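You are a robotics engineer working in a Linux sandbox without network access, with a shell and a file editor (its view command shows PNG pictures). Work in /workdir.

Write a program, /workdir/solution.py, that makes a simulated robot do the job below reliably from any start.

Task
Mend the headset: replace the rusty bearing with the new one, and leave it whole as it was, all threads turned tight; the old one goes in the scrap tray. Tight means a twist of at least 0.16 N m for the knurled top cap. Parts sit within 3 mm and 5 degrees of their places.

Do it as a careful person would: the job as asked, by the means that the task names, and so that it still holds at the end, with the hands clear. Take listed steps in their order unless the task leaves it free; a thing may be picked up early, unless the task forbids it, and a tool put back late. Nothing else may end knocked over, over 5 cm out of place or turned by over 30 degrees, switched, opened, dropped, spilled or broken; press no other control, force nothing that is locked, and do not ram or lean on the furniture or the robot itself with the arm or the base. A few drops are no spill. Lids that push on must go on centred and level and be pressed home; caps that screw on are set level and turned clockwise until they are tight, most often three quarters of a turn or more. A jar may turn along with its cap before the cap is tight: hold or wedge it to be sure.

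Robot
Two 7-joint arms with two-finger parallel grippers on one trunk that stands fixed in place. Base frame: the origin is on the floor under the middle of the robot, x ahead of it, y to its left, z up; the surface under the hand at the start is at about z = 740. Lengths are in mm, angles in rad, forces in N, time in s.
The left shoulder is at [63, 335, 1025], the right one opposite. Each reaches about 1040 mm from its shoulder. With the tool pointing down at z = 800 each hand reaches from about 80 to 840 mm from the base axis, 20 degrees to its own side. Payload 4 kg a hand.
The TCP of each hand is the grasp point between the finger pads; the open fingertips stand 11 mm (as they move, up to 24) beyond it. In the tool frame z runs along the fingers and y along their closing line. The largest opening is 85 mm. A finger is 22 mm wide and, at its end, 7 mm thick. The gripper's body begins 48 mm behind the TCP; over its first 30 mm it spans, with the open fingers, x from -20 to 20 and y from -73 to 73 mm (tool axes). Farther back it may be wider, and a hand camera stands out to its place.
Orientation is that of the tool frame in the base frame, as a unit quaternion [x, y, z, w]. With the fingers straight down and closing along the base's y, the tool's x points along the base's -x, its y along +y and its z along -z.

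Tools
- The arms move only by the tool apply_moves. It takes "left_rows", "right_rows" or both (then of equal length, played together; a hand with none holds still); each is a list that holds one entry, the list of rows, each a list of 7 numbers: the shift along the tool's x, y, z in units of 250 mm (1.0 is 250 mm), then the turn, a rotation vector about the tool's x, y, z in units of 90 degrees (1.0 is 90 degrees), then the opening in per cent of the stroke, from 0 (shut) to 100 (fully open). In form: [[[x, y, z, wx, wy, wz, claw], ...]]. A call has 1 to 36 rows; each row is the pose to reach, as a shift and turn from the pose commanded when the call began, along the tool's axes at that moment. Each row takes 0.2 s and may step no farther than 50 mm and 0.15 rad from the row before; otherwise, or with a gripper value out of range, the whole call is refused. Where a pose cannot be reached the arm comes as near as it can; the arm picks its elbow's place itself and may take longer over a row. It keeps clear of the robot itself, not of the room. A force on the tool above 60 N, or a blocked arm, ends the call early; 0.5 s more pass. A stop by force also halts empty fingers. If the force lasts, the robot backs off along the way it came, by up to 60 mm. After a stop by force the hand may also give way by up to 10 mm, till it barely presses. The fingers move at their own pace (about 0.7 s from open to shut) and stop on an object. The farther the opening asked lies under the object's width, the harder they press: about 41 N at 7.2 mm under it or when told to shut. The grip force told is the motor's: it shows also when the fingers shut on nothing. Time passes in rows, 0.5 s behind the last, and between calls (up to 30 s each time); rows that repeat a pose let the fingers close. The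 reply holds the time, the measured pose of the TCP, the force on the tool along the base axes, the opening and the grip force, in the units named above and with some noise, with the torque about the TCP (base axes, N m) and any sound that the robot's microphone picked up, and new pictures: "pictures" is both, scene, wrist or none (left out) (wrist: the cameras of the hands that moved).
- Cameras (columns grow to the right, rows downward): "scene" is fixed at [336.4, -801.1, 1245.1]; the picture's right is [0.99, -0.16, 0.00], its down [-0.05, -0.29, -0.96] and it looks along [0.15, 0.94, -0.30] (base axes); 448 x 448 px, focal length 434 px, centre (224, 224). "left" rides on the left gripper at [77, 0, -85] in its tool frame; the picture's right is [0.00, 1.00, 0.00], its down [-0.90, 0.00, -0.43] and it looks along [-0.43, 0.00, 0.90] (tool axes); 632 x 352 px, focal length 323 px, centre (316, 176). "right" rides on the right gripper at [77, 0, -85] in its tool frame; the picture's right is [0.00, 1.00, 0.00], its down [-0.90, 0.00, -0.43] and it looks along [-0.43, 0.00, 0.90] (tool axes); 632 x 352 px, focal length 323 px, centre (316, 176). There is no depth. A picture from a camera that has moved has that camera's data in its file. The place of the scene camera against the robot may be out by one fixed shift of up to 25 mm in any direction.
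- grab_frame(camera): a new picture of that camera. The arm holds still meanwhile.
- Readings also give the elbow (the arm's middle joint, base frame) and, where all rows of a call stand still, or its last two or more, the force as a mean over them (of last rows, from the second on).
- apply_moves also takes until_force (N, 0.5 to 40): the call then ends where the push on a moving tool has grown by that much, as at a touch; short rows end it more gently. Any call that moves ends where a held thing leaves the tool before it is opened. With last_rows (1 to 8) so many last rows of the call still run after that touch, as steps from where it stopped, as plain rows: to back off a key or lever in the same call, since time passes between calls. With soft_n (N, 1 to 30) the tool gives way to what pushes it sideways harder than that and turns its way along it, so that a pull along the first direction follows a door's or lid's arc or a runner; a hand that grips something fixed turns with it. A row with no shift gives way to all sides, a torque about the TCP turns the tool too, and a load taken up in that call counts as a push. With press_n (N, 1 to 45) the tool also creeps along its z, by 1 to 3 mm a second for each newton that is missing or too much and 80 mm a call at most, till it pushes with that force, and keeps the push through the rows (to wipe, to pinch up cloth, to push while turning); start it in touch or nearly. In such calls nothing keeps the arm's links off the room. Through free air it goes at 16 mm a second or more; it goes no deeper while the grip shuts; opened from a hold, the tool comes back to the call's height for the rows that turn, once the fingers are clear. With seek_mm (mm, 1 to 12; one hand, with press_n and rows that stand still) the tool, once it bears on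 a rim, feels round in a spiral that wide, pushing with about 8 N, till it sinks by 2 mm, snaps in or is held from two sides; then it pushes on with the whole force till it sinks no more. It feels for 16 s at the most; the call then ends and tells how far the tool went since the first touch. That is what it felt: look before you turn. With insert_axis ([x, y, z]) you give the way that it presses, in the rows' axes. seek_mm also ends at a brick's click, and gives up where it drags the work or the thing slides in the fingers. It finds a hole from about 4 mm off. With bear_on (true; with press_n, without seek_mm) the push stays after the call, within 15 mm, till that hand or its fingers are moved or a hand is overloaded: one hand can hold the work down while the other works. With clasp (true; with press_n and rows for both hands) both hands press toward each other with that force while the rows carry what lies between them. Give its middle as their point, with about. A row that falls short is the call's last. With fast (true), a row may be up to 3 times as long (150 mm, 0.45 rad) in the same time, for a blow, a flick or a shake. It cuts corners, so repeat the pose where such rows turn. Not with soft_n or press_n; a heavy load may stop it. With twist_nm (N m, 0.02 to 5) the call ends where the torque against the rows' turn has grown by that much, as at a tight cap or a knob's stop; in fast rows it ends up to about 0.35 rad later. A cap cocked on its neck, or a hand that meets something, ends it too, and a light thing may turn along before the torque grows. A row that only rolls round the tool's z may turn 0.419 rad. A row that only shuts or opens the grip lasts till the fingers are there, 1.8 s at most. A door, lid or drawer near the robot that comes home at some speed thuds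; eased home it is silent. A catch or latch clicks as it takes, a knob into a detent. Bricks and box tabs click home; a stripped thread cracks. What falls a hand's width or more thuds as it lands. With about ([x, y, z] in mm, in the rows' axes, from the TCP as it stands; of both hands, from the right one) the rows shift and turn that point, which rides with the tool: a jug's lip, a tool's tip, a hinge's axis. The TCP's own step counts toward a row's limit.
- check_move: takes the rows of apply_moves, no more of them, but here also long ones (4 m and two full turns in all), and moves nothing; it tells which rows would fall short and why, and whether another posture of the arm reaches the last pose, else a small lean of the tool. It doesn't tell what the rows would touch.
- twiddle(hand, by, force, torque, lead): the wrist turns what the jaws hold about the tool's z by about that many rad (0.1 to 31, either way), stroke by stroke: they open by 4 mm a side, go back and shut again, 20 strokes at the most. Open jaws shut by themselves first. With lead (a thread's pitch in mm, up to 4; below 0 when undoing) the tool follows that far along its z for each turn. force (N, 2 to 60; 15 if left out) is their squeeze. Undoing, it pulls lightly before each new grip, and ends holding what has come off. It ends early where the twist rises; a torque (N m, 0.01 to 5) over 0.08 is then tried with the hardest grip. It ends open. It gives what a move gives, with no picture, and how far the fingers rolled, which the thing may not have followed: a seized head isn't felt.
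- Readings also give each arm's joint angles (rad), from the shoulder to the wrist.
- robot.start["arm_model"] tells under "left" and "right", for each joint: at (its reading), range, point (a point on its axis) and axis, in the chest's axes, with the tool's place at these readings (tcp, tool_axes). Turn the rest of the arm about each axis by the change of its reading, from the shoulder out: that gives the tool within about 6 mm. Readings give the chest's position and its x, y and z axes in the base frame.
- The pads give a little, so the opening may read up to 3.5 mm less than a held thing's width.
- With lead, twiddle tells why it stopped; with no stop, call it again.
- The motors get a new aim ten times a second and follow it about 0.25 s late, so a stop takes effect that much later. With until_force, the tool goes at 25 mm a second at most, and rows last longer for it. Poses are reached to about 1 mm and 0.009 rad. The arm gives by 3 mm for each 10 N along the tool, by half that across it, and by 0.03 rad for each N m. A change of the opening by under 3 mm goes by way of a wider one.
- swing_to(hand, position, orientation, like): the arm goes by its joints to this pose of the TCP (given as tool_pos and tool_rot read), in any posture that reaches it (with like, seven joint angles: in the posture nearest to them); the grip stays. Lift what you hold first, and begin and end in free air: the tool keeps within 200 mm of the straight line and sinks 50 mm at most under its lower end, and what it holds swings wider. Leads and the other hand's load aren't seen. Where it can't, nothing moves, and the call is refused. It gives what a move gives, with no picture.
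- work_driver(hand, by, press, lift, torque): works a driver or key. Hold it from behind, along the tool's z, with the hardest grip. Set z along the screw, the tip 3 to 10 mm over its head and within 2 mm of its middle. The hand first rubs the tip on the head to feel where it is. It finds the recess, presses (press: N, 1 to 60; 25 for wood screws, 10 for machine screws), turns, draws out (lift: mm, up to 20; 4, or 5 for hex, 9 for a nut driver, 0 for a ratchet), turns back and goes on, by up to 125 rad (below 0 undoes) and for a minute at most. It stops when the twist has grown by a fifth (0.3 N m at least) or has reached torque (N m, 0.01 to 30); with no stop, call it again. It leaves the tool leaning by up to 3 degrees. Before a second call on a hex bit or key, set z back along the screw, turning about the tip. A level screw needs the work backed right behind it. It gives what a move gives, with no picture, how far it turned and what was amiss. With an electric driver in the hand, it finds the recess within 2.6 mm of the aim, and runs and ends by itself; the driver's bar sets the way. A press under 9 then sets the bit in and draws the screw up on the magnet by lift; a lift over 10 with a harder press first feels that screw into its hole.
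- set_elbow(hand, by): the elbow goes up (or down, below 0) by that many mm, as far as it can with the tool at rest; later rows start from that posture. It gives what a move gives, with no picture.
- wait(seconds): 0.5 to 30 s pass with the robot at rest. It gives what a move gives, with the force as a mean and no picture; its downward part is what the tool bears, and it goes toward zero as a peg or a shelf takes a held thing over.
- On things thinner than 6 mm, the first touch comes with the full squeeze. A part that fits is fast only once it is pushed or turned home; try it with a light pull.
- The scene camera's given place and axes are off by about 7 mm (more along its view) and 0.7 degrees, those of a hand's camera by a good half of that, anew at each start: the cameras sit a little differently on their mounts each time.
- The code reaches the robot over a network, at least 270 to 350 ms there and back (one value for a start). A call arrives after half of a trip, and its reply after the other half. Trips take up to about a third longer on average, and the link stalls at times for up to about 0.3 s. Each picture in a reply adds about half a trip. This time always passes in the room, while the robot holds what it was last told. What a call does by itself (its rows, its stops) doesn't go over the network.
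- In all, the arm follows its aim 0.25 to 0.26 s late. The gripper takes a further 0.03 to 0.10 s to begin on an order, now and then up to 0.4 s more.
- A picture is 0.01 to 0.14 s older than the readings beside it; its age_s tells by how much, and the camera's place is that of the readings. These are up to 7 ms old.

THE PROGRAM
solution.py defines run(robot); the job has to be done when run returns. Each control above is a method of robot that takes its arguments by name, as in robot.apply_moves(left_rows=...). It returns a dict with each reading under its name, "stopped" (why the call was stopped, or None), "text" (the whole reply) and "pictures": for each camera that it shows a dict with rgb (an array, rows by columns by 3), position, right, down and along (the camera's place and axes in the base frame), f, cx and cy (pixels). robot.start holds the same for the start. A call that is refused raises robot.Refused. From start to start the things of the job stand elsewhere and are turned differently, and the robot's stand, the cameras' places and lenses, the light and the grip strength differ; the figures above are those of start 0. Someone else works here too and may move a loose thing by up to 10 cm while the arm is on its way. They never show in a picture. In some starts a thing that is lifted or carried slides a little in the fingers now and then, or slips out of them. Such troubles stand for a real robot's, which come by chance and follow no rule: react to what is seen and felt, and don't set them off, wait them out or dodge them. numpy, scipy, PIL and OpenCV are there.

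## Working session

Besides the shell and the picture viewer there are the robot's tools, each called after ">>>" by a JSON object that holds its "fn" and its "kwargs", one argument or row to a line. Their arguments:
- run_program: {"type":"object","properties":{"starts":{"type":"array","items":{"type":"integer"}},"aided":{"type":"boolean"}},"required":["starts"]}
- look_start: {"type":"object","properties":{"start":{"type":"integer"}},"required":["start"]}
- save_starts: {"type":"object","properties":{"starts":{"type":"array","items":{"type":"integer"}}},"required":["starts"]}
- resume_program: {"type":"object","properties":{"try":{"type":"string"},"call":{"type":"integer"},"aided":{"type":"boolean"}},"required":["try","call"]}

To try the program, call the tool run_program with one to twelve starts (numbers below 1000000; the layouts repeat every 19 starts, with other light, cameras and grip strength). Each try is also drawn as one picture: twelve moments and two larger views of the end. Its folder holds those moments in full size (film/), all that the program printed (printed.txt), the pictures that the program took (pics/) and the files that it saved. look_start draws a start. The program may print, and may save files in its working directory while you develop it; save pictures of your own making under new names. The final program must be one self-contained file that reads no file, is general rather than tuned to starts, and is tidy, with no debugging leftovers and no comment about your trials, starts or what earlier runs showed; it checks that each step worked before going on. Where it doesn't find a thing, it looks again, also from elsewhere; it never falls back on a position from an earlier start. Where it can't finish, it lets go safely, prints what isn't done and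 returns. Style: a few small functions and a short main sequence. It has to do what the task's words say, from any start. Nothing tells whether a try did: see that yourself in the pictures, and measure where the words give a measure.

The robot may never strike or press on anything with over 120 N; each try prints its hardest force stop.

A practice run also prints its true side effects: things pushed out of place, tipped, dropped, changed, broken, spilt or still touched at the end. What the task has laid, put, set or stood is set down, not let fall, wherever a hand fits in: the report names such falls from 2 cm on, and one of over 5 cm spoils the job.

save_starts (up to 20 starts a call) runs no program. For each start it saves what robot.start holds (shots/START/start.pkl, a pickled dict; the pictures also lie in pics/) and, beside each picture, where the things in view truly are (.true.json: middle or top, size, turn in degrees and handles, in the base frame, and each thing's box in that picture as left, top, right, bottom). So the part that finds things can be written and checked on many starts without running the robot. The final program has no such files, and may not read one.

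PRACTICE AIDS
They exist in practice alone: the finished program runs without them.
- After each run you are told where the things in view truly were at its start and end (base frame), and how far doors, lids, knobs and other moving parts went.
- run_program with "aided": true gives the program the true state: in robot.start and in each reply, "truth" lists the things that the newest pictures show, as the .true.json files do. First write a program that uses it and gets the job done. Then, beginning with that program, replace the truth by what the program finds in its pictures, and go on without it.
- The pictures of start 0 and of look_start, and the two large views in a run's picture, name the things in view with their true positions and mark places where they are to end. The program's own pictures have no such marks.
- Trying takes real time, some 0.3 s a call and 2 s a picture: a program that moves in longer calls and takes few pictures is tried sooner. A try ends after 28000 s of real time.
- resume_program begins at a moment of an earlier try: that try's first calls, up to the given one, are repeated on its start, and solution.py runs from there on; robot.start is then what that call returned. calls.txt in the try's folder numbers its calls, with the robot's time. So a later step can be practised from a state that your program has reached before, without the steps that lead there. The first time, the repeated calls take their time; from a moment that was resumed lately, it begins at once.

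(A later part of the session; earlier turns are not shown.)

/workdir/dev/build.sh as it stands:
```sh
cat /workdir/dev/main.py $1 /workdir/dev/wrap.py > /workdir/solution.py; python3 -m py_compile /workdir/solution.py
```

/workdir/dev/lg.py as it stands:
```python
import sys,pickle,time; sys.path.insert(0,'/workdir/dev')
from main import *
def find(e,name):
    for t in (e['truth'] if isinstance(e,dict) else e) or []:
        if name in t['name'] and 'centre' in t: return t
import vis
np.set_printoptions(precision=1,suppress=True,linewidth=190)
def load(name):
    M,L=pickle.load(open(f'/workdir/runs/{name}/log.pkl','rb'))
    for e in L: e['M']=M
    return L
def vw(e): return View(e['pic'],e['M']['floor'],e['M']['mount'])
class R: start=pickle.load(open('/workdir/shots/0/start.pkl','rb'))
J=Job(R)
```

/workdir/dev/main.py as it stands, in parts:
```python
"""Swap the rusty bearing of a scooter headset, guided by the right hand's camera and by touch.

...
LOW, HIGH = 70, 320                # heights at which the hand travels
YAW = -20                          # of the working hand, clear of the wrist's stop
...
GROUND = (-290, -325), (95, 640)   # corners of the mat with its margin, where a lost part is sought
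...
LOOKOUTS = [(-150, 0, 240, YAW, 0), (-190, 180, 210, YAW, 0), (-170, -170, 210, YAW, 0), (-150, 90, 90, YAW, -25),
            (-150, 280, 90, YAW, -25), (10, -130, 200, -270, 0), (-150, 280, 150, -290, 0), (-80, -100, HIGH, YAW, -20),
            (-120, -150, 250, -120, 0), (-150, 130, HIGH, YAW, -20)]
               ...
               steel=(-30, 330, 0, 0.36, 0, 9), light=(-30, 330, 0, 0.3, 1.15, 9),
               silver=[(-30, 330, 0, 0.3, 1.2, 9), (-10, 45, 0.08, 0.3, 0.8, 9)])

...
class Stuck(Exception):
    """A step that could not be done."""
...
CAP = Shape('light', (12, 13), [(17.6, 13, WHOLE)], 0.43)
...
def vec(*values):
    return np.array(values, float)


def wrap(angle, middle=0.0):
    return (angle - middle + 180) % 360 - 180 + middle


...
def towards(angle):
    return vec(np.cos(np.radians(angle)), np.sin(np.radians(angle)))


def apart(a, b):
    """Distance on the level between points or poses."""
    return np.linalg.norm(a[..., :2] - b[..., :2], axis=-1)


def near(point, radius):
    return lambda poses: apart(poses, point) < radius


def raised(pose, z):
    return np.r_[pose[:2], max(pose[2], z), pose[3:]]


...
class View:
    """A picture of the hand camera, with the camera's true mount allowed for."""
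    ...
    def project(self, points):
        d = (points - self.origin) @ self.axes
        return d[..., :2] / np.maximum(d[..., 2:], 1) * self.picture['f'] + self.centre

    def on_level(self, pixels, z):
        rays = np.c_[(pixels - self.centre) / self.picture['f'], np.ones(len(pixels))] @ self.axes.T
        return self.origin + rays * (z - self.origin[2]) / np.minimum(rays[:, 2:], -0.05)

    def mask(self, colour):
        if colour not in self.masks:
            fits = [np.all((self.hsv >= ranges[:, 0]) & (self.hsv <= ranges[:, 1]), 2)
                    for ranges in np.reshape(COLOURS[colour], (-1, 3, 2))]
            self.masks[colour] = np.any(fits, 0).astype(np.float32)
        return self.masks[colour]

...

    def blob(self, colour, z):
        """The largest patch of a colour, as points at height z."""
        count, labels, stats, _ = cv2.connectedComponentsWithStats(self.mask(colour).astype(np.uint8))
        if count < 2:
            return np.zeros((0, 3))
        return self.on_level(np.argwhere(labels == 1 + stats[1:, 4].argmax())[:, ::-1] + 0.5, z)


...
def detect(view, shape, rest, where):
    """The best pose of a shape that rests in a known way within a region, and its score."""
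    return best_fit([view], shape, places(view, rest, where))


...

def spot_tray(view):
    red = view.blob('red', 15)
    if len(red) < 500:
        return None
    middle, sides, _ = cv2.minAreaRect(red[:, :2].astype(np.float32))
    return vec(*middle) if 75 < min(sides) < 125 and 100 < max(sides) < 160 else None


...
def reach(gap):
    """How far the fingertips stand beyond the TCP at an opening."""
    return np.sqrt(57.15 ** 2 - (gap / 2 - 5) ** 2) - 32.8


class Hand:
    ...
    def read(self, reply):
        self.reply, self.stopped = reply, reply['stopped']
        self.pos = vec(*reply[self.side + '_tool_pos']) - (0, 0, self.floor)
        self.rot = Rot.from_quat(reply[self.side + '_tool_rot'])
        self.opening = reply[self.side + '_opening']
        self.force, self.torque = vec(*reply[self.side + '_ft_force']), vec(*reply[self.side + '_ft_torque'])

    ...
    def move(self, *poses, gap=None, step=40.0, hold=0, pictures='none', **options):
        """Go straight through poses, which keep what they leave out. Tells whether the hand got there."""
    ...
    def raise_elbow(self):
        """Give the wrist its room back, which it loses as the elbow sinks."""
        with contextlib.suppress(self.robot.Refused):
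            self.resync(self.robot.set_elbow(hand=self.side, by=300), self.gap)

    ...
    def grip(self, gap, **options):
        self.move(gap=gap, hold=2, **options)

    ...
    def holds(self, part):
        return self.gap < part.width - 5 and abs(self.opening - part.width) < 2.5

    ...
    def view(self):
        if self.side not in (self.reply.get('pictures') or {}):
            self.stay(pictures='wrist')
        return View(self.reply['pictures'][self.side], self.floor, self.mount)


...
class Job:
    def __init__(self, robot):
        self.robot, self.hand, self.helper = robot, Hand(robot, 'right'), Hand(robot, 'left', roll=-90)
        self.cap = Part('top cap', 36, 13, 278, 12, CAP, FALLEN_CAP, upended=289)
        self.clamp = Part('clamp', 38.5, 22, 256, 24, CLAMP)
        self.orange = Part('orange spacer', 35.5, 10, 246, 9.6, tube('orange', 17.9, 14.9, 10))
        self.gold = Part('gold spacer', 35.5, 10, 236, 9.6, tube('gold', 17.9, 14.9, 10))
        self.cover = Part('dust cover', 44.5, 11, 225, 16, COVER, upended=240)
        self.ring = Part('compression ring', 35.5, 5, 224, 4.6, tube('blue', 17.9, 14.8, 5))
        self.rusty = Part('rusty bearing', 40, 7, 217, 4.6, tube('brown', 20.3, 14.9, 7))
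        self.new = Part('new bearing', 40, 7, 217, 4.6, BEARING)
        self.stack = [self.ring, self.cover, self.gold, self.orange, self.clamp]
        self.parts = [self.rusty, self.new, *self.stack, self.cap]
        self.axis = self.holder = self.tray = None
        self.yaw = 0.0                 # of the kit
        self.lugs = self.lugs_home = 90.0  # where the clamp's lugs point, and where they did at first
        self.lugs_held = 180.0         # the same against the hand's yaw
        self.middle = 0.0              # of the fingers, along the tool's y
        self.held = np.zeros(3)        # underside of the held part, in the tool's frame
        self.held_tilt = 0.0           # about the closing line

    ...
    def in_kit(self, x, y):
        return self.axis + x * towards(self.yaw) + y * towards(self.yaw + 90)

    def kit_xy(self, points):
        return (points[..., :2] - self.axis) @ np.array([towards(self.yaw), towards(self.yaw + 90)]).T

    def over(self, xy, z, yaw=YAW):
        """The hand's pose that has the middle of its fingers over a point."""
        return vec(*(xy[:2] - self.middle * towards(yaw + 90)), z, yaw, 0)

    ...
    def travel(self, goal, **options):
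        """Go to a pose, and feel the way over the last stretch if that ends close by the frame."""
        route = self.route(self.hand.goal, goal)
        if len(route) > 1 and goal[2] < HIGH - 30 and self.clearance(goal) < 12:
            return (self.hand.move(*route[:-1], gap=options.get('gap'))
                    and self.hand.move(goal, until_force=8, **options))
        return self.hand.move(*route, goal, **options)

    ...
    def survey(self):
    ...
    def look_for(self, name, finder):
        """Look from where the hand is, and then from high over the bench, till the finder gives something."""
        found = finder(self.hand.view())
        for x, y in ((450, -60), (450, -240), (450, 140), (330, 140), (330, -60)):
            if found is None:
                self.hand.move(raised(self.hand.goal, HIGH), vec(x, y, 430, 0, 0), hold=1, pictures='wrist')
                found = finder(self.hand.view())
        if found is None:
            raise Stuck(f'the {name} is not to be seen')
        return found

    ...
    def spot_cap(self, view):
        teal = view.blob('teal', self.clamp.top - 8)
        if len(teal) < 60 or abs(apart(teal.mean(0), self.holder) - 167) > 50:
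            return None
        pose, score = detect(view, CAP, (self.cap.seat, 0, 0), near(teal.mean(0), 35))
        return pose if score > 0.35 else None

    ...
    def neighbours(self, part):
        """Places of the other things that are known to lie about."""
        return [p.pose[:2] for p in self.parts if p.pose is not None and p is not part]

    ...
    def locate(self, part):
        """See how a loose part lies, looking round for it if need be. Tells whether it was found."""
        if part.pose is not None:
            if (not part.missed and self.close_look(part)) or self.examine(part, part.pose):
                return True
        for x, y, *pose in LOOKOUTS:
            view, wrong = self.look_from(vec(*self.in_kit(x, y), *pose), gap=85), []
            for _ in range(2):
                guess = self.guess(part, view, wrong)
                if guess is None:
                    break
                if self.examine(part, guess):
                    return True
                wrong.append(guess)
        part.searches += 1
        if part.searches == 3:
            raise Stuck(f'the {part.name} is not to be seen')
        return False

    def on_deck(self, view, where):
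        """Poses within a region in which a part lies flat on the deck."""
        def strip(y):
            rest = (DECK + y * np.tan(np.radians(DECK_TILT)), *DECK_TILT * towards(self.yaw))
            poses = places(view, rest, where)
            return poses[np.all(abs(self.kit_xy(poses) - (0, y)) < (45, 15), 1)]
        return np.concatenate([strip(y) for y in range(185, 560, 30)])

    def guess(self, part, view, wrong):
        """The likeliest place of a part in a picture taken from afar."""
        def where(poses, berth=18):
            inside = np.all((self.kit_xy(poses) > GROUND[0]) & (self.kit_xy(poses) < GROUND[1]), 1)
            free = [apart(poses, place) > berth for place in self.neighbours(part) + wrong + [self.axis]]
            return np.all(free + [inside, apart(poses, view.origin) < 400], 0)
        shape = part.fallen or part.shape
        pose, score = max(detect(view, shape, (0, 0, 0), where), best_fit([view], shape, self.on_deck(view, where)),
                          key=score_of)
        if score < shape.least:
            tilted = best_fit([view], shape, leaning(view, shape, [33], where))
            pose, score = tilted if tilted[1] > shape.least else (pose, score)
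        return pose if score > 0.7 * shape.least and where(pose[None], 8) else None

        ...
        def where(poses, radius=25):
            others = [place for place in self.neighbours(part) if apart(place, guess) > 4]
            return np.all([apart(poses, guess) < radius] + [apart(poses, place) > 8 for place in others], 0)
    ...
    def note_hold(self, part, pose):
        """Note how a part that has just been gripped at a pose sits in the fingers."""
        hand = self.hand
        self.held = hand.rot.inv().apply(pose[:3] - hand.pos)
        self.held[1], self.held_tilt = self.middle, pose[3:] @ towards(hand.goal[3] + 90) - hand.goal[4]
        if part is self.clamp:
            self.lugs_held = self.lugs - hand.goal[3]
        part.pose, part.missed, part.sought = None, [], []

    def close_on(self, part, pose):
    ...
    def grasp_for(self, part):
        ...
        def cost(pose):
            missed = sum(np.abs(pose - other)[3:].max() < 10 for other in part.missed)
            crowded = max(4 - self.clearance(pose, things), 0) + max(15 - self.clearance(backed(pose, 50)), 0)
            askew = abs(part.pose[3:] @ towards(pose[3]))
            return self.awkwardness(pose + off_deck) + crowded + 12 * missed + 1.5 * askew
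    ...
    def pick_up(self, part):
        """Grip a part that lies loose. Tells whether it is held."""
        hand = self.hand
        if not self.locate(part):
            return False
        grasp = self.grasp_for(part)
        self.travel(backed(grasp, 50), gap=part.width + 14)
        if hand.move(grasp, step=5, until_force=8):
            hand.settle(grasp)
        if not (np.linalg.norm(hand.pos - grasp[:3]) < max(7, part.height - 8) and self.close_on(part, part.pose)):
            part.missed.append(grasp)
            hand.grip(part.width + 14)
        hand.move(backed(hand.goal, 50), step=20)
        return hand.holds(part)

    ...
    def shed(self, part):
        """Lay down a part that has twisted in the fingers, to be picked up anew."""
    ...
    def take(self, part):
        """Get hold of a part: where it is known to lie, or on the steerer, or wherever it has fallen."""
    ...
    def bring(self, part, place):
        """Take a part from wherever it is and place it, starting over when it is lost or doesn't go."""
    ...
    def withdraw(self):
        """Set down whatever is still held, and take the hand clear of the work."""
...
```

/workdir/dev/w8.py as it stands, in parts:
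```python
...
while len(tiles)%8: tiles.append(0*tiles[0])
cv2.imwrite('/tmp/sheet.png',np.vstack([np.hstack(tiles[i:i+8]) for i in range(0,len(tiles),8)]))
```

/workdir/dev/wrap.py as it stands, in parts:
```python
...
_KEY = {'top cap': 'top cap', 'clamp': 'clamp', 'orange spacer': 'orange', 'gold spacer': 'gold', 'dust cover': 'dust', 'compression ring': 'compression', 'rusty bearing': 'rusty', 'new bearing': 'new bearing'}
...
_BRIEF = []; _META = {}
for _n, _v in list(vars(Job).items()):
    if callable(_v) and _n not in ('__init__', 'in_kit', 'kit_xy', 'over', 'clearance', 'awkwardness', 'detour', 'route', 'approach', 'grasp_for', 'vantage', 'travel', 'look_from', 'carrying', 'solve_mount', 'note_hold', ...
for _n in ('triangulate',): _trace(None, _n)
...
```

```bash
cd /workdir; n=$(grep -n "> bring(top cap,park)" runs/048_start217/trace.txt | head -1 | cut -d: -f1); sed -n "$n,+85p" runs/048_start217/trace.txt | cut -c1-140
```

```text
> bring(top cap,park)
 > feel_top(top cap)
  #166 t769.9    [499.2, -39.0, 321.3] [-20.3, -0.0] F 0.9  op 32.3 j1 0.278   PIC29
  #167 t772.7   until_f=5 [499.8, -38.6, 301.2] [-20.3, -0.1] F 0.7  op 32.3 j1 0.267 row 8 : TOUCH  
 < feel_top = 277.88
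 #168 t774.2    [499.6, -38.5, 301.2] [-20.3, -0.1] F 0.3  op 50.1 j1 0.267   
 #169 t775.2    [500.8, -40.0, 319.1] [-20.2, -0.1] F 0.8  op 50.1 j1 0.274   
 > pick_up(top cap)
  > locate(top cap)
   #170 t777.7    [350.4, -39.0, 241.7] [-19.8, 0.2] F 1.0  op 85.2 j1 0.271   PIC30
   < guess = [328.0, -134.7, 0.0, 0.0, 0.0]
   > examine(top cap,[328.0, -134.7, 0.0, 0.0, 0.0])
    #171 t780.5    [310.1, -181.3, 99.9] [-19.8, 0.2] F 0.7  op 85.2 j1 0.031   PIC31
    #172 t782.4    [345.8, -86.3, 99.5] [-19.8, 0.1] F 0.8  op 85.2 j1 0.276   PIC32
    < triangulate((view,view),silver,where) = ([330.3, -132.6, 10.1, -6.5, -24.2],0.73)
   < examine = True
     pose [330.3, -132.6, 10.1, -6.5, -24.2] flipped False TRUE [333.0, -133.0] z-13..34 yaw 48.0 tilt 34
  < locate = True
  #173 t785.4    [327.3, -130.6, 80.4] [-15.1, 0.1] F 0.6  op 50.7 j1 0.188   
  #174 t788.3   until_f=8 [327.4, -132.5, 37.8] [-15.1, 0.1] F 2.3  op 50.7 j1 0.279 row 10 : TOUCH  
  #175 t789.8    [327.4, -132.6, 37.9] [-15.1, 0.1] F 1.7  op 50.7 j1 0.278   
  #176 t791.4    [326.5, -132.6, 89.1] [-15.2, 0.1] F 0.7  op 50.7 j1 0.162   
 < pick_up = False
 > pick_up(top cap)
  > locate(top cap)
   > examine(top cap,[330.3, -132.6, 10.1, -6.5, -24.2])
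    #177 t793.0    [312.3, -180.2, 99.7] [-20.0, -0.2] F 0.2  op 85.2 j1 0.019   PIC33
    #178 t794.9    [347.3, -84.3, 101.4] [-20.1, -0.2] F 0.4  op 85.2 j1 0.265   PIC34
    < triangulate((view,view),silver,where) = ([330.4, -132.6, 10.0, -6.8, -22.8],0.73)
   < examine = True
     pose [330.4, -132.6, 10.0, -6.8, -22.8] flipped False TRUE [333.0, -133.0] z-13..34 yaw 48.0 tilt 34
  < locate = True
  #179 t801.4    [332.2, -122.9, 82.8] [-159.7, 0.3] F 0.7  op 50.2 j1 0.714   
  #180 t803.3    [327.1, -132.5, 79.1] [-196.4, -0.0] F 0.6  op 50.2 j1 0.829   
  #181 t806.4   until_f=8 [327.2, -131.3, 37.6] [-196.3, 0.0] F 2.2  op 50.2 j1 0.787 row 10 : TOUCH  
  #182 t807.8    [328.3, -131.5, 37.7] [-196.3, 0.0] F 2.0  op 50.2 j1 0.782   
  #183 t809.3    [326.8, -131.4, 86.0] [-196.3, -0.0] F 1.2  op 50.2 j1 0.838   
 < pick_up = False
 > pick_up(top cap)
  > locate(top cap)
   > examine(top cap,[330.4, -132.6, 10.0, -6.8, -22.8])
    #184 t814.0    [316.1, -170.5, 96.9] [-56.7, -0.1] F 0.7  op 85.2 j1 0.209   
    #185 t816.1    [313.6, -180.2, 100.2] [-20.0, 0.1] F 0.3  op 85.2 j1 0.054   PIC35
    #186 t817.9    [347.4, -86.1, 97.9] [-20.0, 0.1] F 1.5  op 85.2 j1 0.295   PIC36
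    < triangulate((view,view),silver,where) = ([330.0, -132.6, 9.9, -7.3, -21.7],0.72)
   < examine = True
     pose [330.0, -132.6, 9.9, -7.3, -21.7] flipped False TRUE [333.0, -133.0] z-13..34 yaw 48.0 tilt 34
  < locate = True
  #187 t821.1    [342.6, -137.4, 79.7] [-18.6, 15.0] F 1.5  op 50.3 j1 -0.042   
  #188 t824.1   until_f=8 [331.5, -132.5, 39.6] [-18.7, 15.0] F 1.7  op 50.3 j1 0.021 row 10 : TOUCH  
  #189 t825.6    [331.7, -132.4, 39.7] [-18.7, 15.0] F 0.9  op 50.3 j1 0.021   
  #190 t827.1    [343.2, -136.7, 87.9] [-18.6, 15.0] F 0.4  op 50.3 j1 -0.061   
 < pick_up = False
 > pick_up(top cap)
  > locate(top cap)
   > examine(top cap,[330.0, -132.6, 9.9, -7.3, -21.7])
    #191 t828.8    [313.9, -180.4, 100.5] [-20.1, -0.1] F 0.4  op 85.5 j1 0.019   PIC37
    #192 t830.7    [347.8, -85.2, 100.8] [-20.0, -0.1] F 0.5  op 85.5 j1 0.271   PIC38
    < triangulate((view,view),silver,where) = ([331.0, -132.8, 10.4, -8.4, -27.7],0.73)
   < examine = True
     pose [331.0, -132.8, 10.4, -8.4, -27.7] flipped False TRUE [333.0, -133.0] z-13..34 yaw 48.0 tilt 34
  < locate = True
  #193 t834.0    [313.5, -127.1, 81.0] [-16.7, -14.9] F 1.4  op 50.4 j1 0.71   
  #194 t837.0   until_f=8 [322.3, -131.3, 39.5] [-17.3, -14.8] F 5.0  op 50.4 j1 0.81 row 10 : TOUCH  
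  #195 t838.5    [322.3, -131.3, 39.5] [-17.3, -14.8] F 4.1  op 50.4 j1 0.812   
  #196 t839.9    [309.8, -126.9, 87.7] [-17.2, -14.9] F 1.0  op 50.4 j1 0.696   
 < pick_up = False
 > pick_up(top cap)
  > locate(top cap)
   > examine(top cap,[331.0, -132.8, 10.4, -8.4, -27.7])
    #197 t841.7    [313.7, -179.8, 99.3] [-19.7, -0.1] F 1.2  op 85.2 j1 -0.021   PIC39
    #198 t843.6    [348.1, -86.5, 100.4] [-19.8, -0.0] F 0.9  op 85.2 j1 0.232   PIC40
    < triangulate((view,view),silver,where) = ([330.3, -132.5, 9.8, -7.3, -22.7],0.73)
   < examine = True
     pose [330.3, -132.5, 9.8, -7.3, -22.7] flipped False TRUE [333.0, -133.0] z-13..34 yaw 48.0 tilt 34
  < locate = True
  #199 t849.9    [323.1, -116.1, 85.4] [-153.6, 11.2] F 0.6  op 50.7 j1 0.831   
  #200 t852.1    [313.1, -126.5, 80.4] [-198.0, 15.2] F 0.8  op 50.7 j1 1.436   
  #201 t855.0   until_f=8 [323.7, -129.9, 39.9] [-197.9, 15.1] F 2.6  op 50.7 j1 1.274 row 10 : TOUCH  
  #202 t856.5    [323.6, -130.0, 40.0] [-197.8, 15.2] F 1.9  op 50.7 j1 1.274   
  #203 t858.0    [311.6, -128.0, 88.2] [-197.8, 15.2] F 1.2  op 50.7 j1 1.466   
 < pick_up = False
 > pick_up(top cap)
  > locate(top cap)
   > examine(top cap,[330.3, -132.5, 9.8, -7.3, -22.7])
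    #204 t862.5    [312.5, -166.5, 96.4] [-64.2, 3.9] F 0.8  op 84.8 j1 0.105   
```

```bash
cd /workdir; for s in 210 213 216 223; do echo == $s; n=$(grep -n "> bring(top cap,park)" runs/048_start$s/trace.txt | tail -1 | cut -d: -f1); sed -n "$n,\$p" runs/048_start$s/trace.txt | grep -E "PIC|guess|triang" | sed -E 's/F [0-9.]+ +op.*(PIC[0-9]+)/\1/; s/#[0-9]+ t[0-9.]+ +//' | cut -c1-110 | head -14; done
```

```text
== 210
  [552.1, -142.3, 323.1] [-20.1, 0.1] PIC38
   [400.8, -140.9, 238.5] [-20.1, -0.3] PIC39
   [360.7, 38.9, 206.4] [-20.1, -0.3] PIC40
   [382.9, -307.9, 208.2] [-20.1, 0.2] PIC41
   [399.4, -48.2, 89.1] [-19.7, -25.0] PIC42
   < guess = [516.9, -143.0, 0.0, 0.0, 0.0]
    [425.1, -161.3, 101.3] [-19.9, 0.1] PIC43
    until_f=8 [457.0, -68.1, 98.1] [-19.9, 0.0] PIC44
    < triangulate((view,view),silver,where) = ([537.1, -135.6, 0.0, 0.0, 0.0],0.20)
   [401.4, 139.2, 89.6] [-19.8, -25.1] PIC45
   [561.0, -272.1, 199.9] [-270.2, 0.1] PIC46
   < guess = [496.5, -16.6, 0.0, 0.0, 0.0]
    [405.4, -36.4, 104.0] [-20.1, -0.2] PIC47
    [438.7, 58.3, 101.3] [-20.1, -0.2] PIC48
== 213
  [600.9, -38.9, 320.4] [-20.1, -0.0] PIC42
   [449.7, -41.0, 239.6] [-19.7, 0.1] PIC43
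   [409.1, 140.3, 209.7] [-19.7, 0.1] PIC44
   [430.2, -211.7, 210.2] [-20.0, -0.1] PIC45
   [450.4, 49.1, 89.6] [-20.0, -25.2] PIC46
   [448.4, 239.3, 89.2] [-19.9, -24.9] PIC47
   [611.2, -170.8, 199.8] [-269.9, 0.0] PIC48
   [449.9, 239.6, 150.2] [-290.0, 0.1] PIC49
   [520.3, -139.9, 320.1] [-19.8, -20.0] PIC50
   [480.3, -191.3, 250.4] [-120.0, 0.1] PIC51
   [450.4, 89.5, 319.8] [-20.1, -20.0] PIC52
  [600.3, -39.3, 320.1] [-19.9, 0.2] PIC53
   [450.5, -41.1, 240.8] [-20.0, 0.0] PIC54
   [410.3, 140.3, 209.3] [-20.0, 0.0] PIC55
== 216
  [649.1, -86.5, 322.1] [-19.9, 0.3] PIC37
   [503.4, -87.7, 238.9] [-20.0, -0.1] PIC38
   < guess = [558.7, -249.3, 0.0, 0.0, 0.0]
    [542.1, -298.0, 101.4] [-20.0, -0.1] PIC39
    [573.3, -202.3, 99.4] [-20.0, 0.2] PIC40
    < triangulate((view,view),silver,where) = ([554.0, -243.0, 12.1, 37.5, 6.9],0.32)
   [462.6, 90.0, 210.8] [-20.0, 0.2] PIC41
   [477.2, -261.1, 211.5] [-20.0, -0.1] PIC42
   [503.2, 1.0, 90.2] [-20.0, -24.9] PIC43
   [504.4, 194.0, 88.3] [-20.0, -24.8] PIC44
   [660.3, -218.4, 200.6] [-269.8, 0.0] PIC45
   [498.4, 192.8, 146.3] [-290.0, -0.0] PIC46
   [571.4, -188.9, 319.5] [-20.0, -20.2] PIC47
   [535.2, -239.4, 252.4] [-120.0, 0.1] PIC48
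== 223
  [600.7, -40.8, 322.9] [-20.0, 0.1] PIC38
   [450.2, -40.4, 240.0] [-20.1, -0.2] PIC39
   [408.8, 141.7, 209.3] [-20.0, -0.2] PIC40
   [428.1, -209.2, 213.1] [-20.0, 0.1] PIC41
   [449.9, 50.6, 87.1] [-19.9, -24.9] PIC42
   [447.6, 242.0, 90.6] [-20.0, -25.1] PIC43
   [610.0, -172.4, 199.3] [-269.8, 0.0] PIC44
   [449.2, 240.4, 149.9] [-290.2, -0.1] PIC45
   [519.4, -140.6, 320.2] [-19.9, -20.1] PIC46
   [481.6, -192.9, 251.9] [-120.1, 0.1] PIC47
   [448.7, 91.1, 320.0] [-20.0, -20.0] PIC48
  [597.3, -39.4, 322.6] [-20.1, -0.1] PIC49
   [450.9, -40.1, 239.3] [-20.1, 0.0] PIC50
   [408.0, 139.0, 208.9] [-19.9, -0.3] PIC51
```

```bash
cd /workdir; grep -E "triangulate" runs/048_start210/trace.txt | tail -7 | cut -c1-120; python3 - <<'EOF'
import sys; sys.path.insert(0,'/workdir/dev')
from lg import *
tiles=[]
for s,idx in ((210,(39,40,42,46,47,48,49,50)),(213,(43,44,45,46,48,50,51,52)),(216,(38,39,40,42,45,47,48,49)),(223,(39,40,41,42,44,46,47,48))):
    L=load(f'048_start{s}'); t=[find(e,'top cap') for e in L if find(e,'top cap')][-1]
    for i in idx:
        v=vw(L[i]); px=v.project(vec(*t['centre'])-(0,0,752))
        im=cv2.getRectSubPix(v.rgb[...,::-1].astype(np.uint8),(110,110),tuple(map(float,px))); im=cv2.resize(im,(180,180))
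        cv2.putText(im,f"{s} {i}",(2,12),0,0.45,(0,255,255),1); tiles.append(im)
cv2.imwrite('/tmp/sheet.png',np.vstack([np.hstack(tiles[i:i+8]) for i in range(0,len(tiles),8)]))
EOF
```

```text
   < triangulate((view,view),steel,where) = ([366.6, -270.8, 10.0, 0.0, 0.0],0.67)
    < triangulate((view,view),silver,where) = ([496.7, -244.6, 0.0, 0.0, 0.0],0.70)
    < triangulate((view,view),silver,where) = ([537.1, -135.6, 0.0, 0.0, 0.0],0.20)
    < triangulate((view,view),silver,where) = (None,0.00)
    < triangulate((view,view),silver,where) = (None,0.00)
    < triangulate((view,view),silver,where) = (None,0.00)
    < triangulate((view,view),silver,where) = (None,0.00)
```

View /tmp/sheet.png

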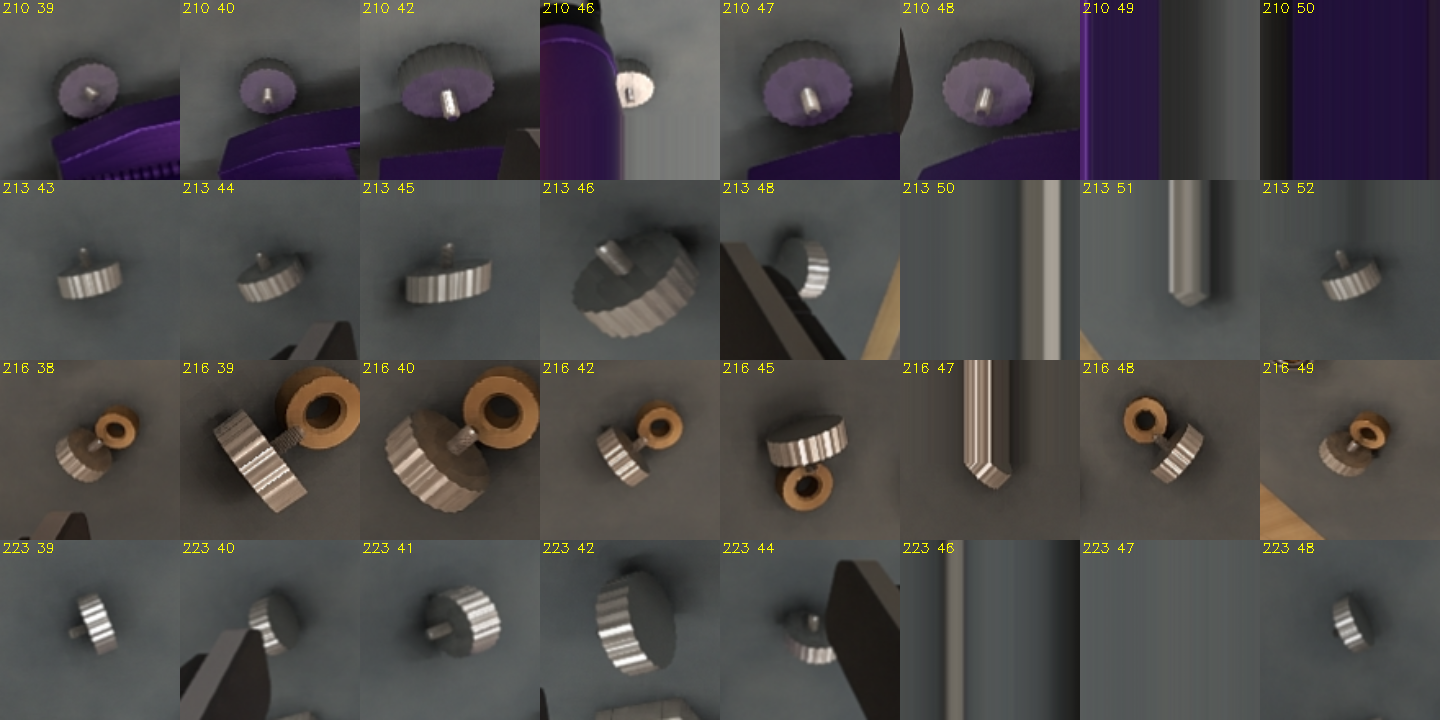

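```bash
cd /workdir; cp dev/main.py dev/v10b.py; cat > /tmp/ed5.py <<'EOF'
p='/workdir/dev/main.py'; s=open(p).read()
def rep(a,b):
    global s
    assert s.count(a)==1,(s.count(a),a)
    s=s.replace(a,b)
rep("(-10, 45, 0.08, 0.3, 0.8, 9)])","(-10, 45, 0.08, 0.3, 0.8, 9), (260, 330, 0.12, 0.6, 0.6, 9)])")
rep('''    def blob(self, colour, z):
        """The largest patch of a colour, as points at height z."""
        count, labels, stats, _ = cv2.connectedComponentsWithStats(self.mask(colour).astype(np.uint8))
        if count < 2:
            return np.zeros((0, 3))
        return self.on_level(np.argwhere(labels == 1 + stats[1:, 4].argmax())[:, ::-1] + 0.5, z)
''','''    def patches(self, colour, z, least):
        """The patches of a colour that have at least so many pixels, largest first, as points at height z."""
        _, labels, stats, _ = cv2.connectedComponentsWithStats(self.mask(colour).astype(np.uint8))
        return [self.on_level(np.argwhere(labels == k)[:, ::-1] + 0.5, z)
                for k in 1 + np.argsort(-stats[1:, 4]) if stats[k, 4] >= least]
''')
rep('''def spot_tray(view):
    red = view.blob('red', 15)
    if len(red) < 500:
        return None
    middle, sides, _ = cv2.minAreaRect(red[:, :2].astype(np.float32))
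    return vec(*middle) if 75 < min(sides) < 125 and 100 < max(sides) < 160 else None
''','''def box_round(points):
    """The smallest rectangle round points on the level: x, y, width, length, and the heading of its width."""
    middle, sides, angle = cv2.minAreaRect(points[:, :2].astype(np.float32))
    return vec(*middle, *sorted(sides), angle + 90 * (sides[0] > sides[1]))


def spot_tray(view):
    boxes = map(box_round, view.patches('red', 15, 500)[:1])
    return next((box[:2] for box in boxes if 75 < box[2] < 125 and 100 < box[3] < 160), None)


def spot_rims(views, part):
    """Boxes round what looks like the rim of a part on edge in more than one view, slimmest first."""
    colour = (part.fallen or part.shape).colour
    boxes = [box_round(patch) for view in views for patch in view.patches(colour, 0.8 * part.width, 60)]
    boxes = sorted((box for box in boxes if 0.65 < box[3] / part.width < 1.3), key=lambda box: box[2] / box[3])
    return [box for box in boxes if sum(apart(box, other) < 10 for other in boxes) > 1]
''')
rep('''        teal = view.blob('teal', self.clamp.top - 8)
        if len(teal) < 60 or abs(apart(teal.mean(0), self.holder) - 167) > 50:
            return None
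        pose, score = detect(view, CAP, (self.cap.seat, 0, 0), near(teal.mean(0), 35))
''','''        teal = [patch.mean(0) for patch in view.patches('teal', self.clamp.top - 8, 60)]
        if not teal or abs(apart(teal[0], self.holder) - 167) > 50:
            return None
        pose, score = detect(view, CAP, (self.cap.seat, 0, 0), near(teal[0], 35))
''')
rep('''            missed = sum(np.abs(pose - other)[3:].max() < 10 for other in part.missed)
''','''            missed = sum((abs(wrap(2 * (pose - old)[3])) < 20) / 2 + (np.abs(pose - old)[3:].max() < 10)
                         for old in part.missed)
''')
rep("< max(7, part.height - 8) and","< 7 + 4 * len(part.missed) and")
open(p,'w').write(s)
EOF
python3 /tmp/ed5.py; awk 'length>120' dev/main.py; cd dev; cat > x3.py <<'EOF'
from lg import *
import glob,os
KEY={'top cap': 'top cap', 'clamp': 'clamp', 'orange spacer': 'orange', 'gold spacer': 'gold', 'dust cover': 'dust', 'compression ring': 'compression', 'rusty bearing': 'rusty', 'new bearing': 'new bearing'}
for d in sorted(glob.glob('/workdir/runs/04[68]_*')):
    name=os.path.basename(d)
    if '< locate = False' not in open(d+'/trace.txt').read() and 'to be seen' not in open(d+'/printed.txt').read(): continue
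    L=load(name); J.axis=L[0]['M']['axis']
    for part in J.parts:
        E=[e for e in L if e['ctx'] and e['ctx'][-1]==f'locate({part.name})' and e['opening']>80][-10:]
        if len(E)<10: continue
        T=[find(e,KEY[part.name]) for e in E if find(e,KEY[part.name])]
        print(name,part.name,'true',(J.kit_xy(vec(*T[-1]['centre'])),T[-1]['tilt']) if T else None)
        views=[vw(e) for e in E]
        for q in ([part] if name!='048_start213' else J.parts):
            print('   ',q.name,' '.join(str(np.r_[J.kit_xy(b),b[2:]].round().astype(int).tolist()).replace(' ','') for b in spot_rims(views,q) if np.all((J.kit_xy(b)>GROUND[0])&(J.kit_xy(b)<GROUND[1])))[:330])
EOF
time python3 x3.py
```

```text
046_start167 top cap true (array([-197.9,   15.4]), 90)
    top cap [-198,21,15,35,79] [-203,23,21,44,61] [-201,20,19,38,70] [-106,-129,15,28,23] [-195,20,28,45,45] [-109,-129,20,28,8] [-102,-132,20,28,148] [-112,-124,28,33,83] [-113,-120,31,36,80] [-116,-113,32,37,82] [-188,-124,37,41,160] [-179,-128,35,38,172] [-189,-131,37,39,134] [-188,-116,39,41,160] [-187,-120,39,40,70] [-177,-134,40,41,59
046_start205 orange spacer true (array([197.7,  15.6]), 0)
    orange spacer 
046_start205 clamp true (array([-537.3,  -73.4]), 180)
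    clamp 
046_start211 rusty bearing true (array([-40.8, -12.7]), 2)
    rusty bearing [-186,-183,21,36,87] [-190,-179,29,36,97]
046_start211 new bearing true (array([23.2,  5.3]), 20)
    new bearing 
046_start211 clamp true (array([-42.8, -35.7]), 90)
    clamp [-49,-27,38,50,10] [-48,-33,41,49,9]
046_start219 orange spacer true (array([-110.2,   23.8]), 90)
    orange spacer [-108,27,12,31,179] [-108,30,20,43,11] [-115,19,18,38,160] [-110,24,17,30,152] [-114,24,22,32,161]
046_start219 clamp true (array([-56.2,  31.8]), 90)
    clamp [-63,29,27,50,101] [-63,33,41,49,100]
046_start229 orange spacer true (array([ 195.7, -135.1]), 180)
    orange spacer 
046_start229 clamp true (array([193.7, 191.9]), 0)
    clamp 
046_start233 gold spacer true (array([-567.9,   72. ]), 90)
    gold spacer [-52,421,9,42,115] [-56,429,10,34,172]
046_start233 clamp true (array([-92.9, 281. ]), 90)
    clamp [-97,277,37,48,12] [-100,278,45,48,14]
046_start240 orange spacer true (array([-509.2,  -51.1]), 180)
    orange spacer 
046_start243 rusty bearing true (array([ -11.9, -361. ]), 0)
    rusty bearing [-75,31,13,39,10] [-74,30,11,30,12]
046_start243 new bearing true (array([-187.9, -504. ]), 0)
    new bearing 
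046_start243 compression ring true None
    compression ring 
046_start243 dust cover true (array([ -11.9, -361. ]), 0)
    dust cover 
046_start243 gold spacer true (array([-82.9, -26. ]), 0)
    gold spacer 
046_start243 clamp true (array([-105.9,  -24. ]), 90)
    clamp [-112,-31,25,50,135] [-108,-24,37,47,132] [-108,-19,47,49,137]
046_start251 gold spacer true (array([88.8, 85.5]), 24)
    gold spacer 
046_start256 compression ring true (array([197.1, 195.2]), 0)
    compression ring 
046_start256 top cap true (array([ -94.9, -352.8]), 34)
    top cap [-187,-123,28,32,90] [-179,-128,35,39,32] [-188,-124,36,39,159] [-187,-131,30,31,160] [-188,-114,37,37,63] [-176,-134,39,39,15]
048_start210 top cap true (array([-54.7, 125.2]), 180)
    top cap [-105,-128,12,26,25] [-71,124,14,29,9] [-103,-131,16,27,147] [-107,-128,18,28,125] [-113,-119,27,34,73] [-189,-112,32,39,113] [-65,129,31,34,160] [-180,-128,36,39,18] [-113,-113,27,29,23] [-186,-121,30,32,106] [-176,-134,39,40,56] [-80,124,30,30,141] [-187,-119,38,39,158] [-187,-131,31,31,85] [-187,-125,39,39,62]
048_start213 top cap true (array([-172.4,   -0.5]), 90)
    rusty bearing 
    new bearing 
    compression ring 
    dust cover 
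    gold spacer 
    orange spacer 
    clamp 
    top cap [-176,-141,9,31,142] [-167,-7,15,39,171] [-166,1,16,39,176] [-166,4,17,42,1] [-169,-8,18,43,7] [-166,-2,16,36,174] [-107,-129,16,28,30] [-175,-126,26,39,28] [-102,-132,18,28,147] [-113,-119,28,36,76] [-111,-125,25,31,102] [-114,-114,25,31,97] [-181,-129,30,31,12] [-187,-131,30,31,160] [-187,-124,39,40,160] [-187,-119,38,39,12] [
048_start216 top cap true (array([-100.5, -151.6]), 90)
    top cap [-101,-158,16,39,106] [-97,-157,16,36,112] [-96,-154,17,37,108] [-90,-156,17,28,160] [-99,-157,26,37,107] [-100,-151,36,41,21] [-190,-124,36,40,164] [-181,-129,36,39,53] [-189,-132,31,31,74] [-178,-135,39,40,90] [-190,-115,37,38,70] [-190,-119,36,37,76]
048_start223 top cap true (array([-113.5,   36.9]), 90)
    top cap [-119,42,14,37,96] [-119,41,17,39,86] [-118,41,16,36,90] [-121,44,17,39,107] [-112,47,18,36,74] [-106,-129,15,27,22] [-102,-131,18,27,141] [-108,-127,19,29,121] [-108,-121,23,29,118] [-178,-127,31,38,29] [-187,-124,38,40,167] [-186,-119,38,40,161] [-189,-114,38,39,160] [-177,-133,39,40,19] [-181,-129,30,31,13] [-187,-131,31,31,1
real	0m11.629s
user	0m10.633s
sys	0m0.806s
```

```bash
cd /workdir; cat > /tmp/ed6.py <<'EOF'
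p='/workdir/dev/main.py'; s=open(p).read()
def rep(a,b):
    global s
    assert s.count(a)==1,(s.count(a),a)
    s=s.replace(a,b)
rep("part.width < 1.3), key","part.width < 1.5), key")
rep('''        for x, y, *pose in LOOKOUTS:
            view, wrong = self.look_from(vec(*self.in_kit(x, y), *pose), gap=85), []
            for _ in range(2):
''','''        views = []
        for x, y, *pose in LOOKOUTS:
            view, wrong = self.look_from(vec(*self.in_kit(x, y), *pose), gap=85), []
            views.append(view)
            for _ in range(2):
''')
rep('''            raise Stuck(f'the {part.name} is not to be seen')
        return False
''','''            raise Stuck(f'the {part.name} is not to be seen')
        taken = self.neighbours(part) + [self.holder]
        for box in [box for box in spot_rims(views, part) if self.vacant(box, taken, 20)][:3]:
            if self.vacant(box, taken, 20):
                self.topple(box)
                taken.append(box)
        return False

    def vacant(self, poses, taken, berth):
        """Which poses are on the mat or close by it, and clear of the fork and of places that are taken."""
        inside = np.all((self.kit_xy(poses) > GROUND[0]) & (self.kit_xy(poses) < GROUND[1]), -1)
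        return np.all([inside] + [apart(poses, place) > berth for place in taken + [self.axis]], 0)

    def topple(self, box):
        """Brush across a place, high enough to miss whatever lies flat, to lay down a part that stands on edge."""
        strokes = [[self.over(box[:2] + along * towards(box[4] + turn), 28 + reach(10), yaw) for along in (-38, 22)]
                   for turn in (0, 180) for yaw in (YAW, -90)]
        stroke = min(strokes, key=lambda poses: sum(map(self.awkwardness, poses)) + self.kit_xy(poses[1])[0] / 100)
        if min(map(self.clearance, stroke)) > 0 and self.travel(raised(stroke[0], LOW), gap=10):
            self.hand.move(*stroke, step=5, until_force=4)
            self.hand.move(raised(self.hand.goal, LOW))
''')
rep('''        def where(poses, berth=18):
            inside = np.all((self.kit_xy(poses) > GROUND[0]) & (self.kit_xy(poses) < GROUND[1]), 1)
            free = [apart(poses, place) > berth for place in self.neighbours(part) + wrong + [self.axis]]
            return np.all(free + [inside, apart(poses, view.origin) < 400], 0)
''','''        def where(poses, berth=18):
            return self.vacant(poses, self.neighbours(part) + wrong, berth) & (apart(poses, view.origin) < 400)
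''')
rep("where(pose[None], 8)","where(pose, 8)")
rep('''        for box in [box for box in spot_rims(views, part) if self.vacant(box, taken, 20)][:3]:
''','''        for box in spot_rims(views, part):
''')
rep("        part.pose, part.missed, part.sought = None, [], []\n","        part.pose, part.missed, part.sought, part.searches = None, [], [], 0\n")
open(p,'w').write(s)
EOF
python3 /tmp/ed6.py; awk 'length>120' dev/main.py
cat > dev/edge.py <<'EOF'


RNG = np.random.default_rng()
def seen(job, part):
    for t in job.robot.last.get('truth') or []:
        if _KEY[part.name] in t['name'] and 'centre' in t:
            return f"{np.round(job.kit_xy(np.array(t['centre'], float))).astype(int).tolist()} tilt {t['tilt']:.0f}"
def run(robot):
    job = Job(robot); hand = job.hand
    job.survey()
    last = {}
    look = job.look_from
    def look_from(*a, **k):
        v = look(*a, **k)
        if 'part' in last and not last.get('at'): last['at'] = seen(job, last['part'])
        return v
    job.look_from = look_from
    for part in [job.cap] + job.stack[:1:-1]:
        try:
            for _ in range(4):
                if hand.holds(part) or job.take(part): break
            p = vec(*job.in_kit(-135 + RNG.uniform(-10, 10), 30), 64, -90 + RNG.uniform(-10, 10), 83)
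            job.travel(vec(*p[:2], 150, p[3], 0)); hand.move(raised(p, 150)); hand.move(p, until_force=4)
            hand.grip(part.width + 8)
            hand.move(raised(p, 150), vec(*p[:2], 150, YAW, 0)); hand.raise_elbow()
            last.clear(); last['part'] = part; t0 = hand.reply['t']
            job.bring(part, job.park); end = 'ok ' + str(seen(job, part))
        except Stuck as e:
            end = str(e); part.pose = part.pose if part.pose is not None else vec(0, 0, 5, 0, 0)
            if hand.holds(part): job.shed(part)
        print(part.name, 'lay', last.get('at'), '->', end, round(hand.reply['t'] - t0), 's')
        if hand.reply['t'] > 1100: break
    job.withdraw(); _BRIEF.clear()
EOF
sed -i "s/'on_deck', 'moment'/'on_deck', 'vacant', 'moment'/" dev/wrap.py; sh dev/build.sh dev/edge.py; cd dev; python3 - <<'EOF'
from lg import *
L=load('048_start223'); J.axis=L[0]['M']['axis']; J.holder=J.in_kit(-105,-130); J.hand.floor=752
E=[e for e in L if e['ctx'] and e['ctx'][-1]=='locate(top cap)' and e['opening']>80][-10:]
it=iter(E); J.look_from=lambda *a,**k: vw(next(it)); J.examine=lambda *a: False
J.travel=lambda p,**k: True; J.hand.move=lambda *p,**k: print([np.r_[J.kit_xy(q),q[2:]] for q in p]) if k else None
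J.locate(J.cap)
v=vw(L[0]); print(spot_tray(View(R.start['pictures']['right'],752,np.zeros(6))))
EOF
```

```text
[array([-114. ,   77.6,   52.4,  -20. ,    0. ]), array([-126.9,   19. ,   52.4,  -20. ,    0. ])]
[array([-144.4, -108.7,   52.4,  -20. ,    0. ]), array([-196.9, -137.7,   52.4,  -20. ,    0. ])]
[432.7 251.3]
```

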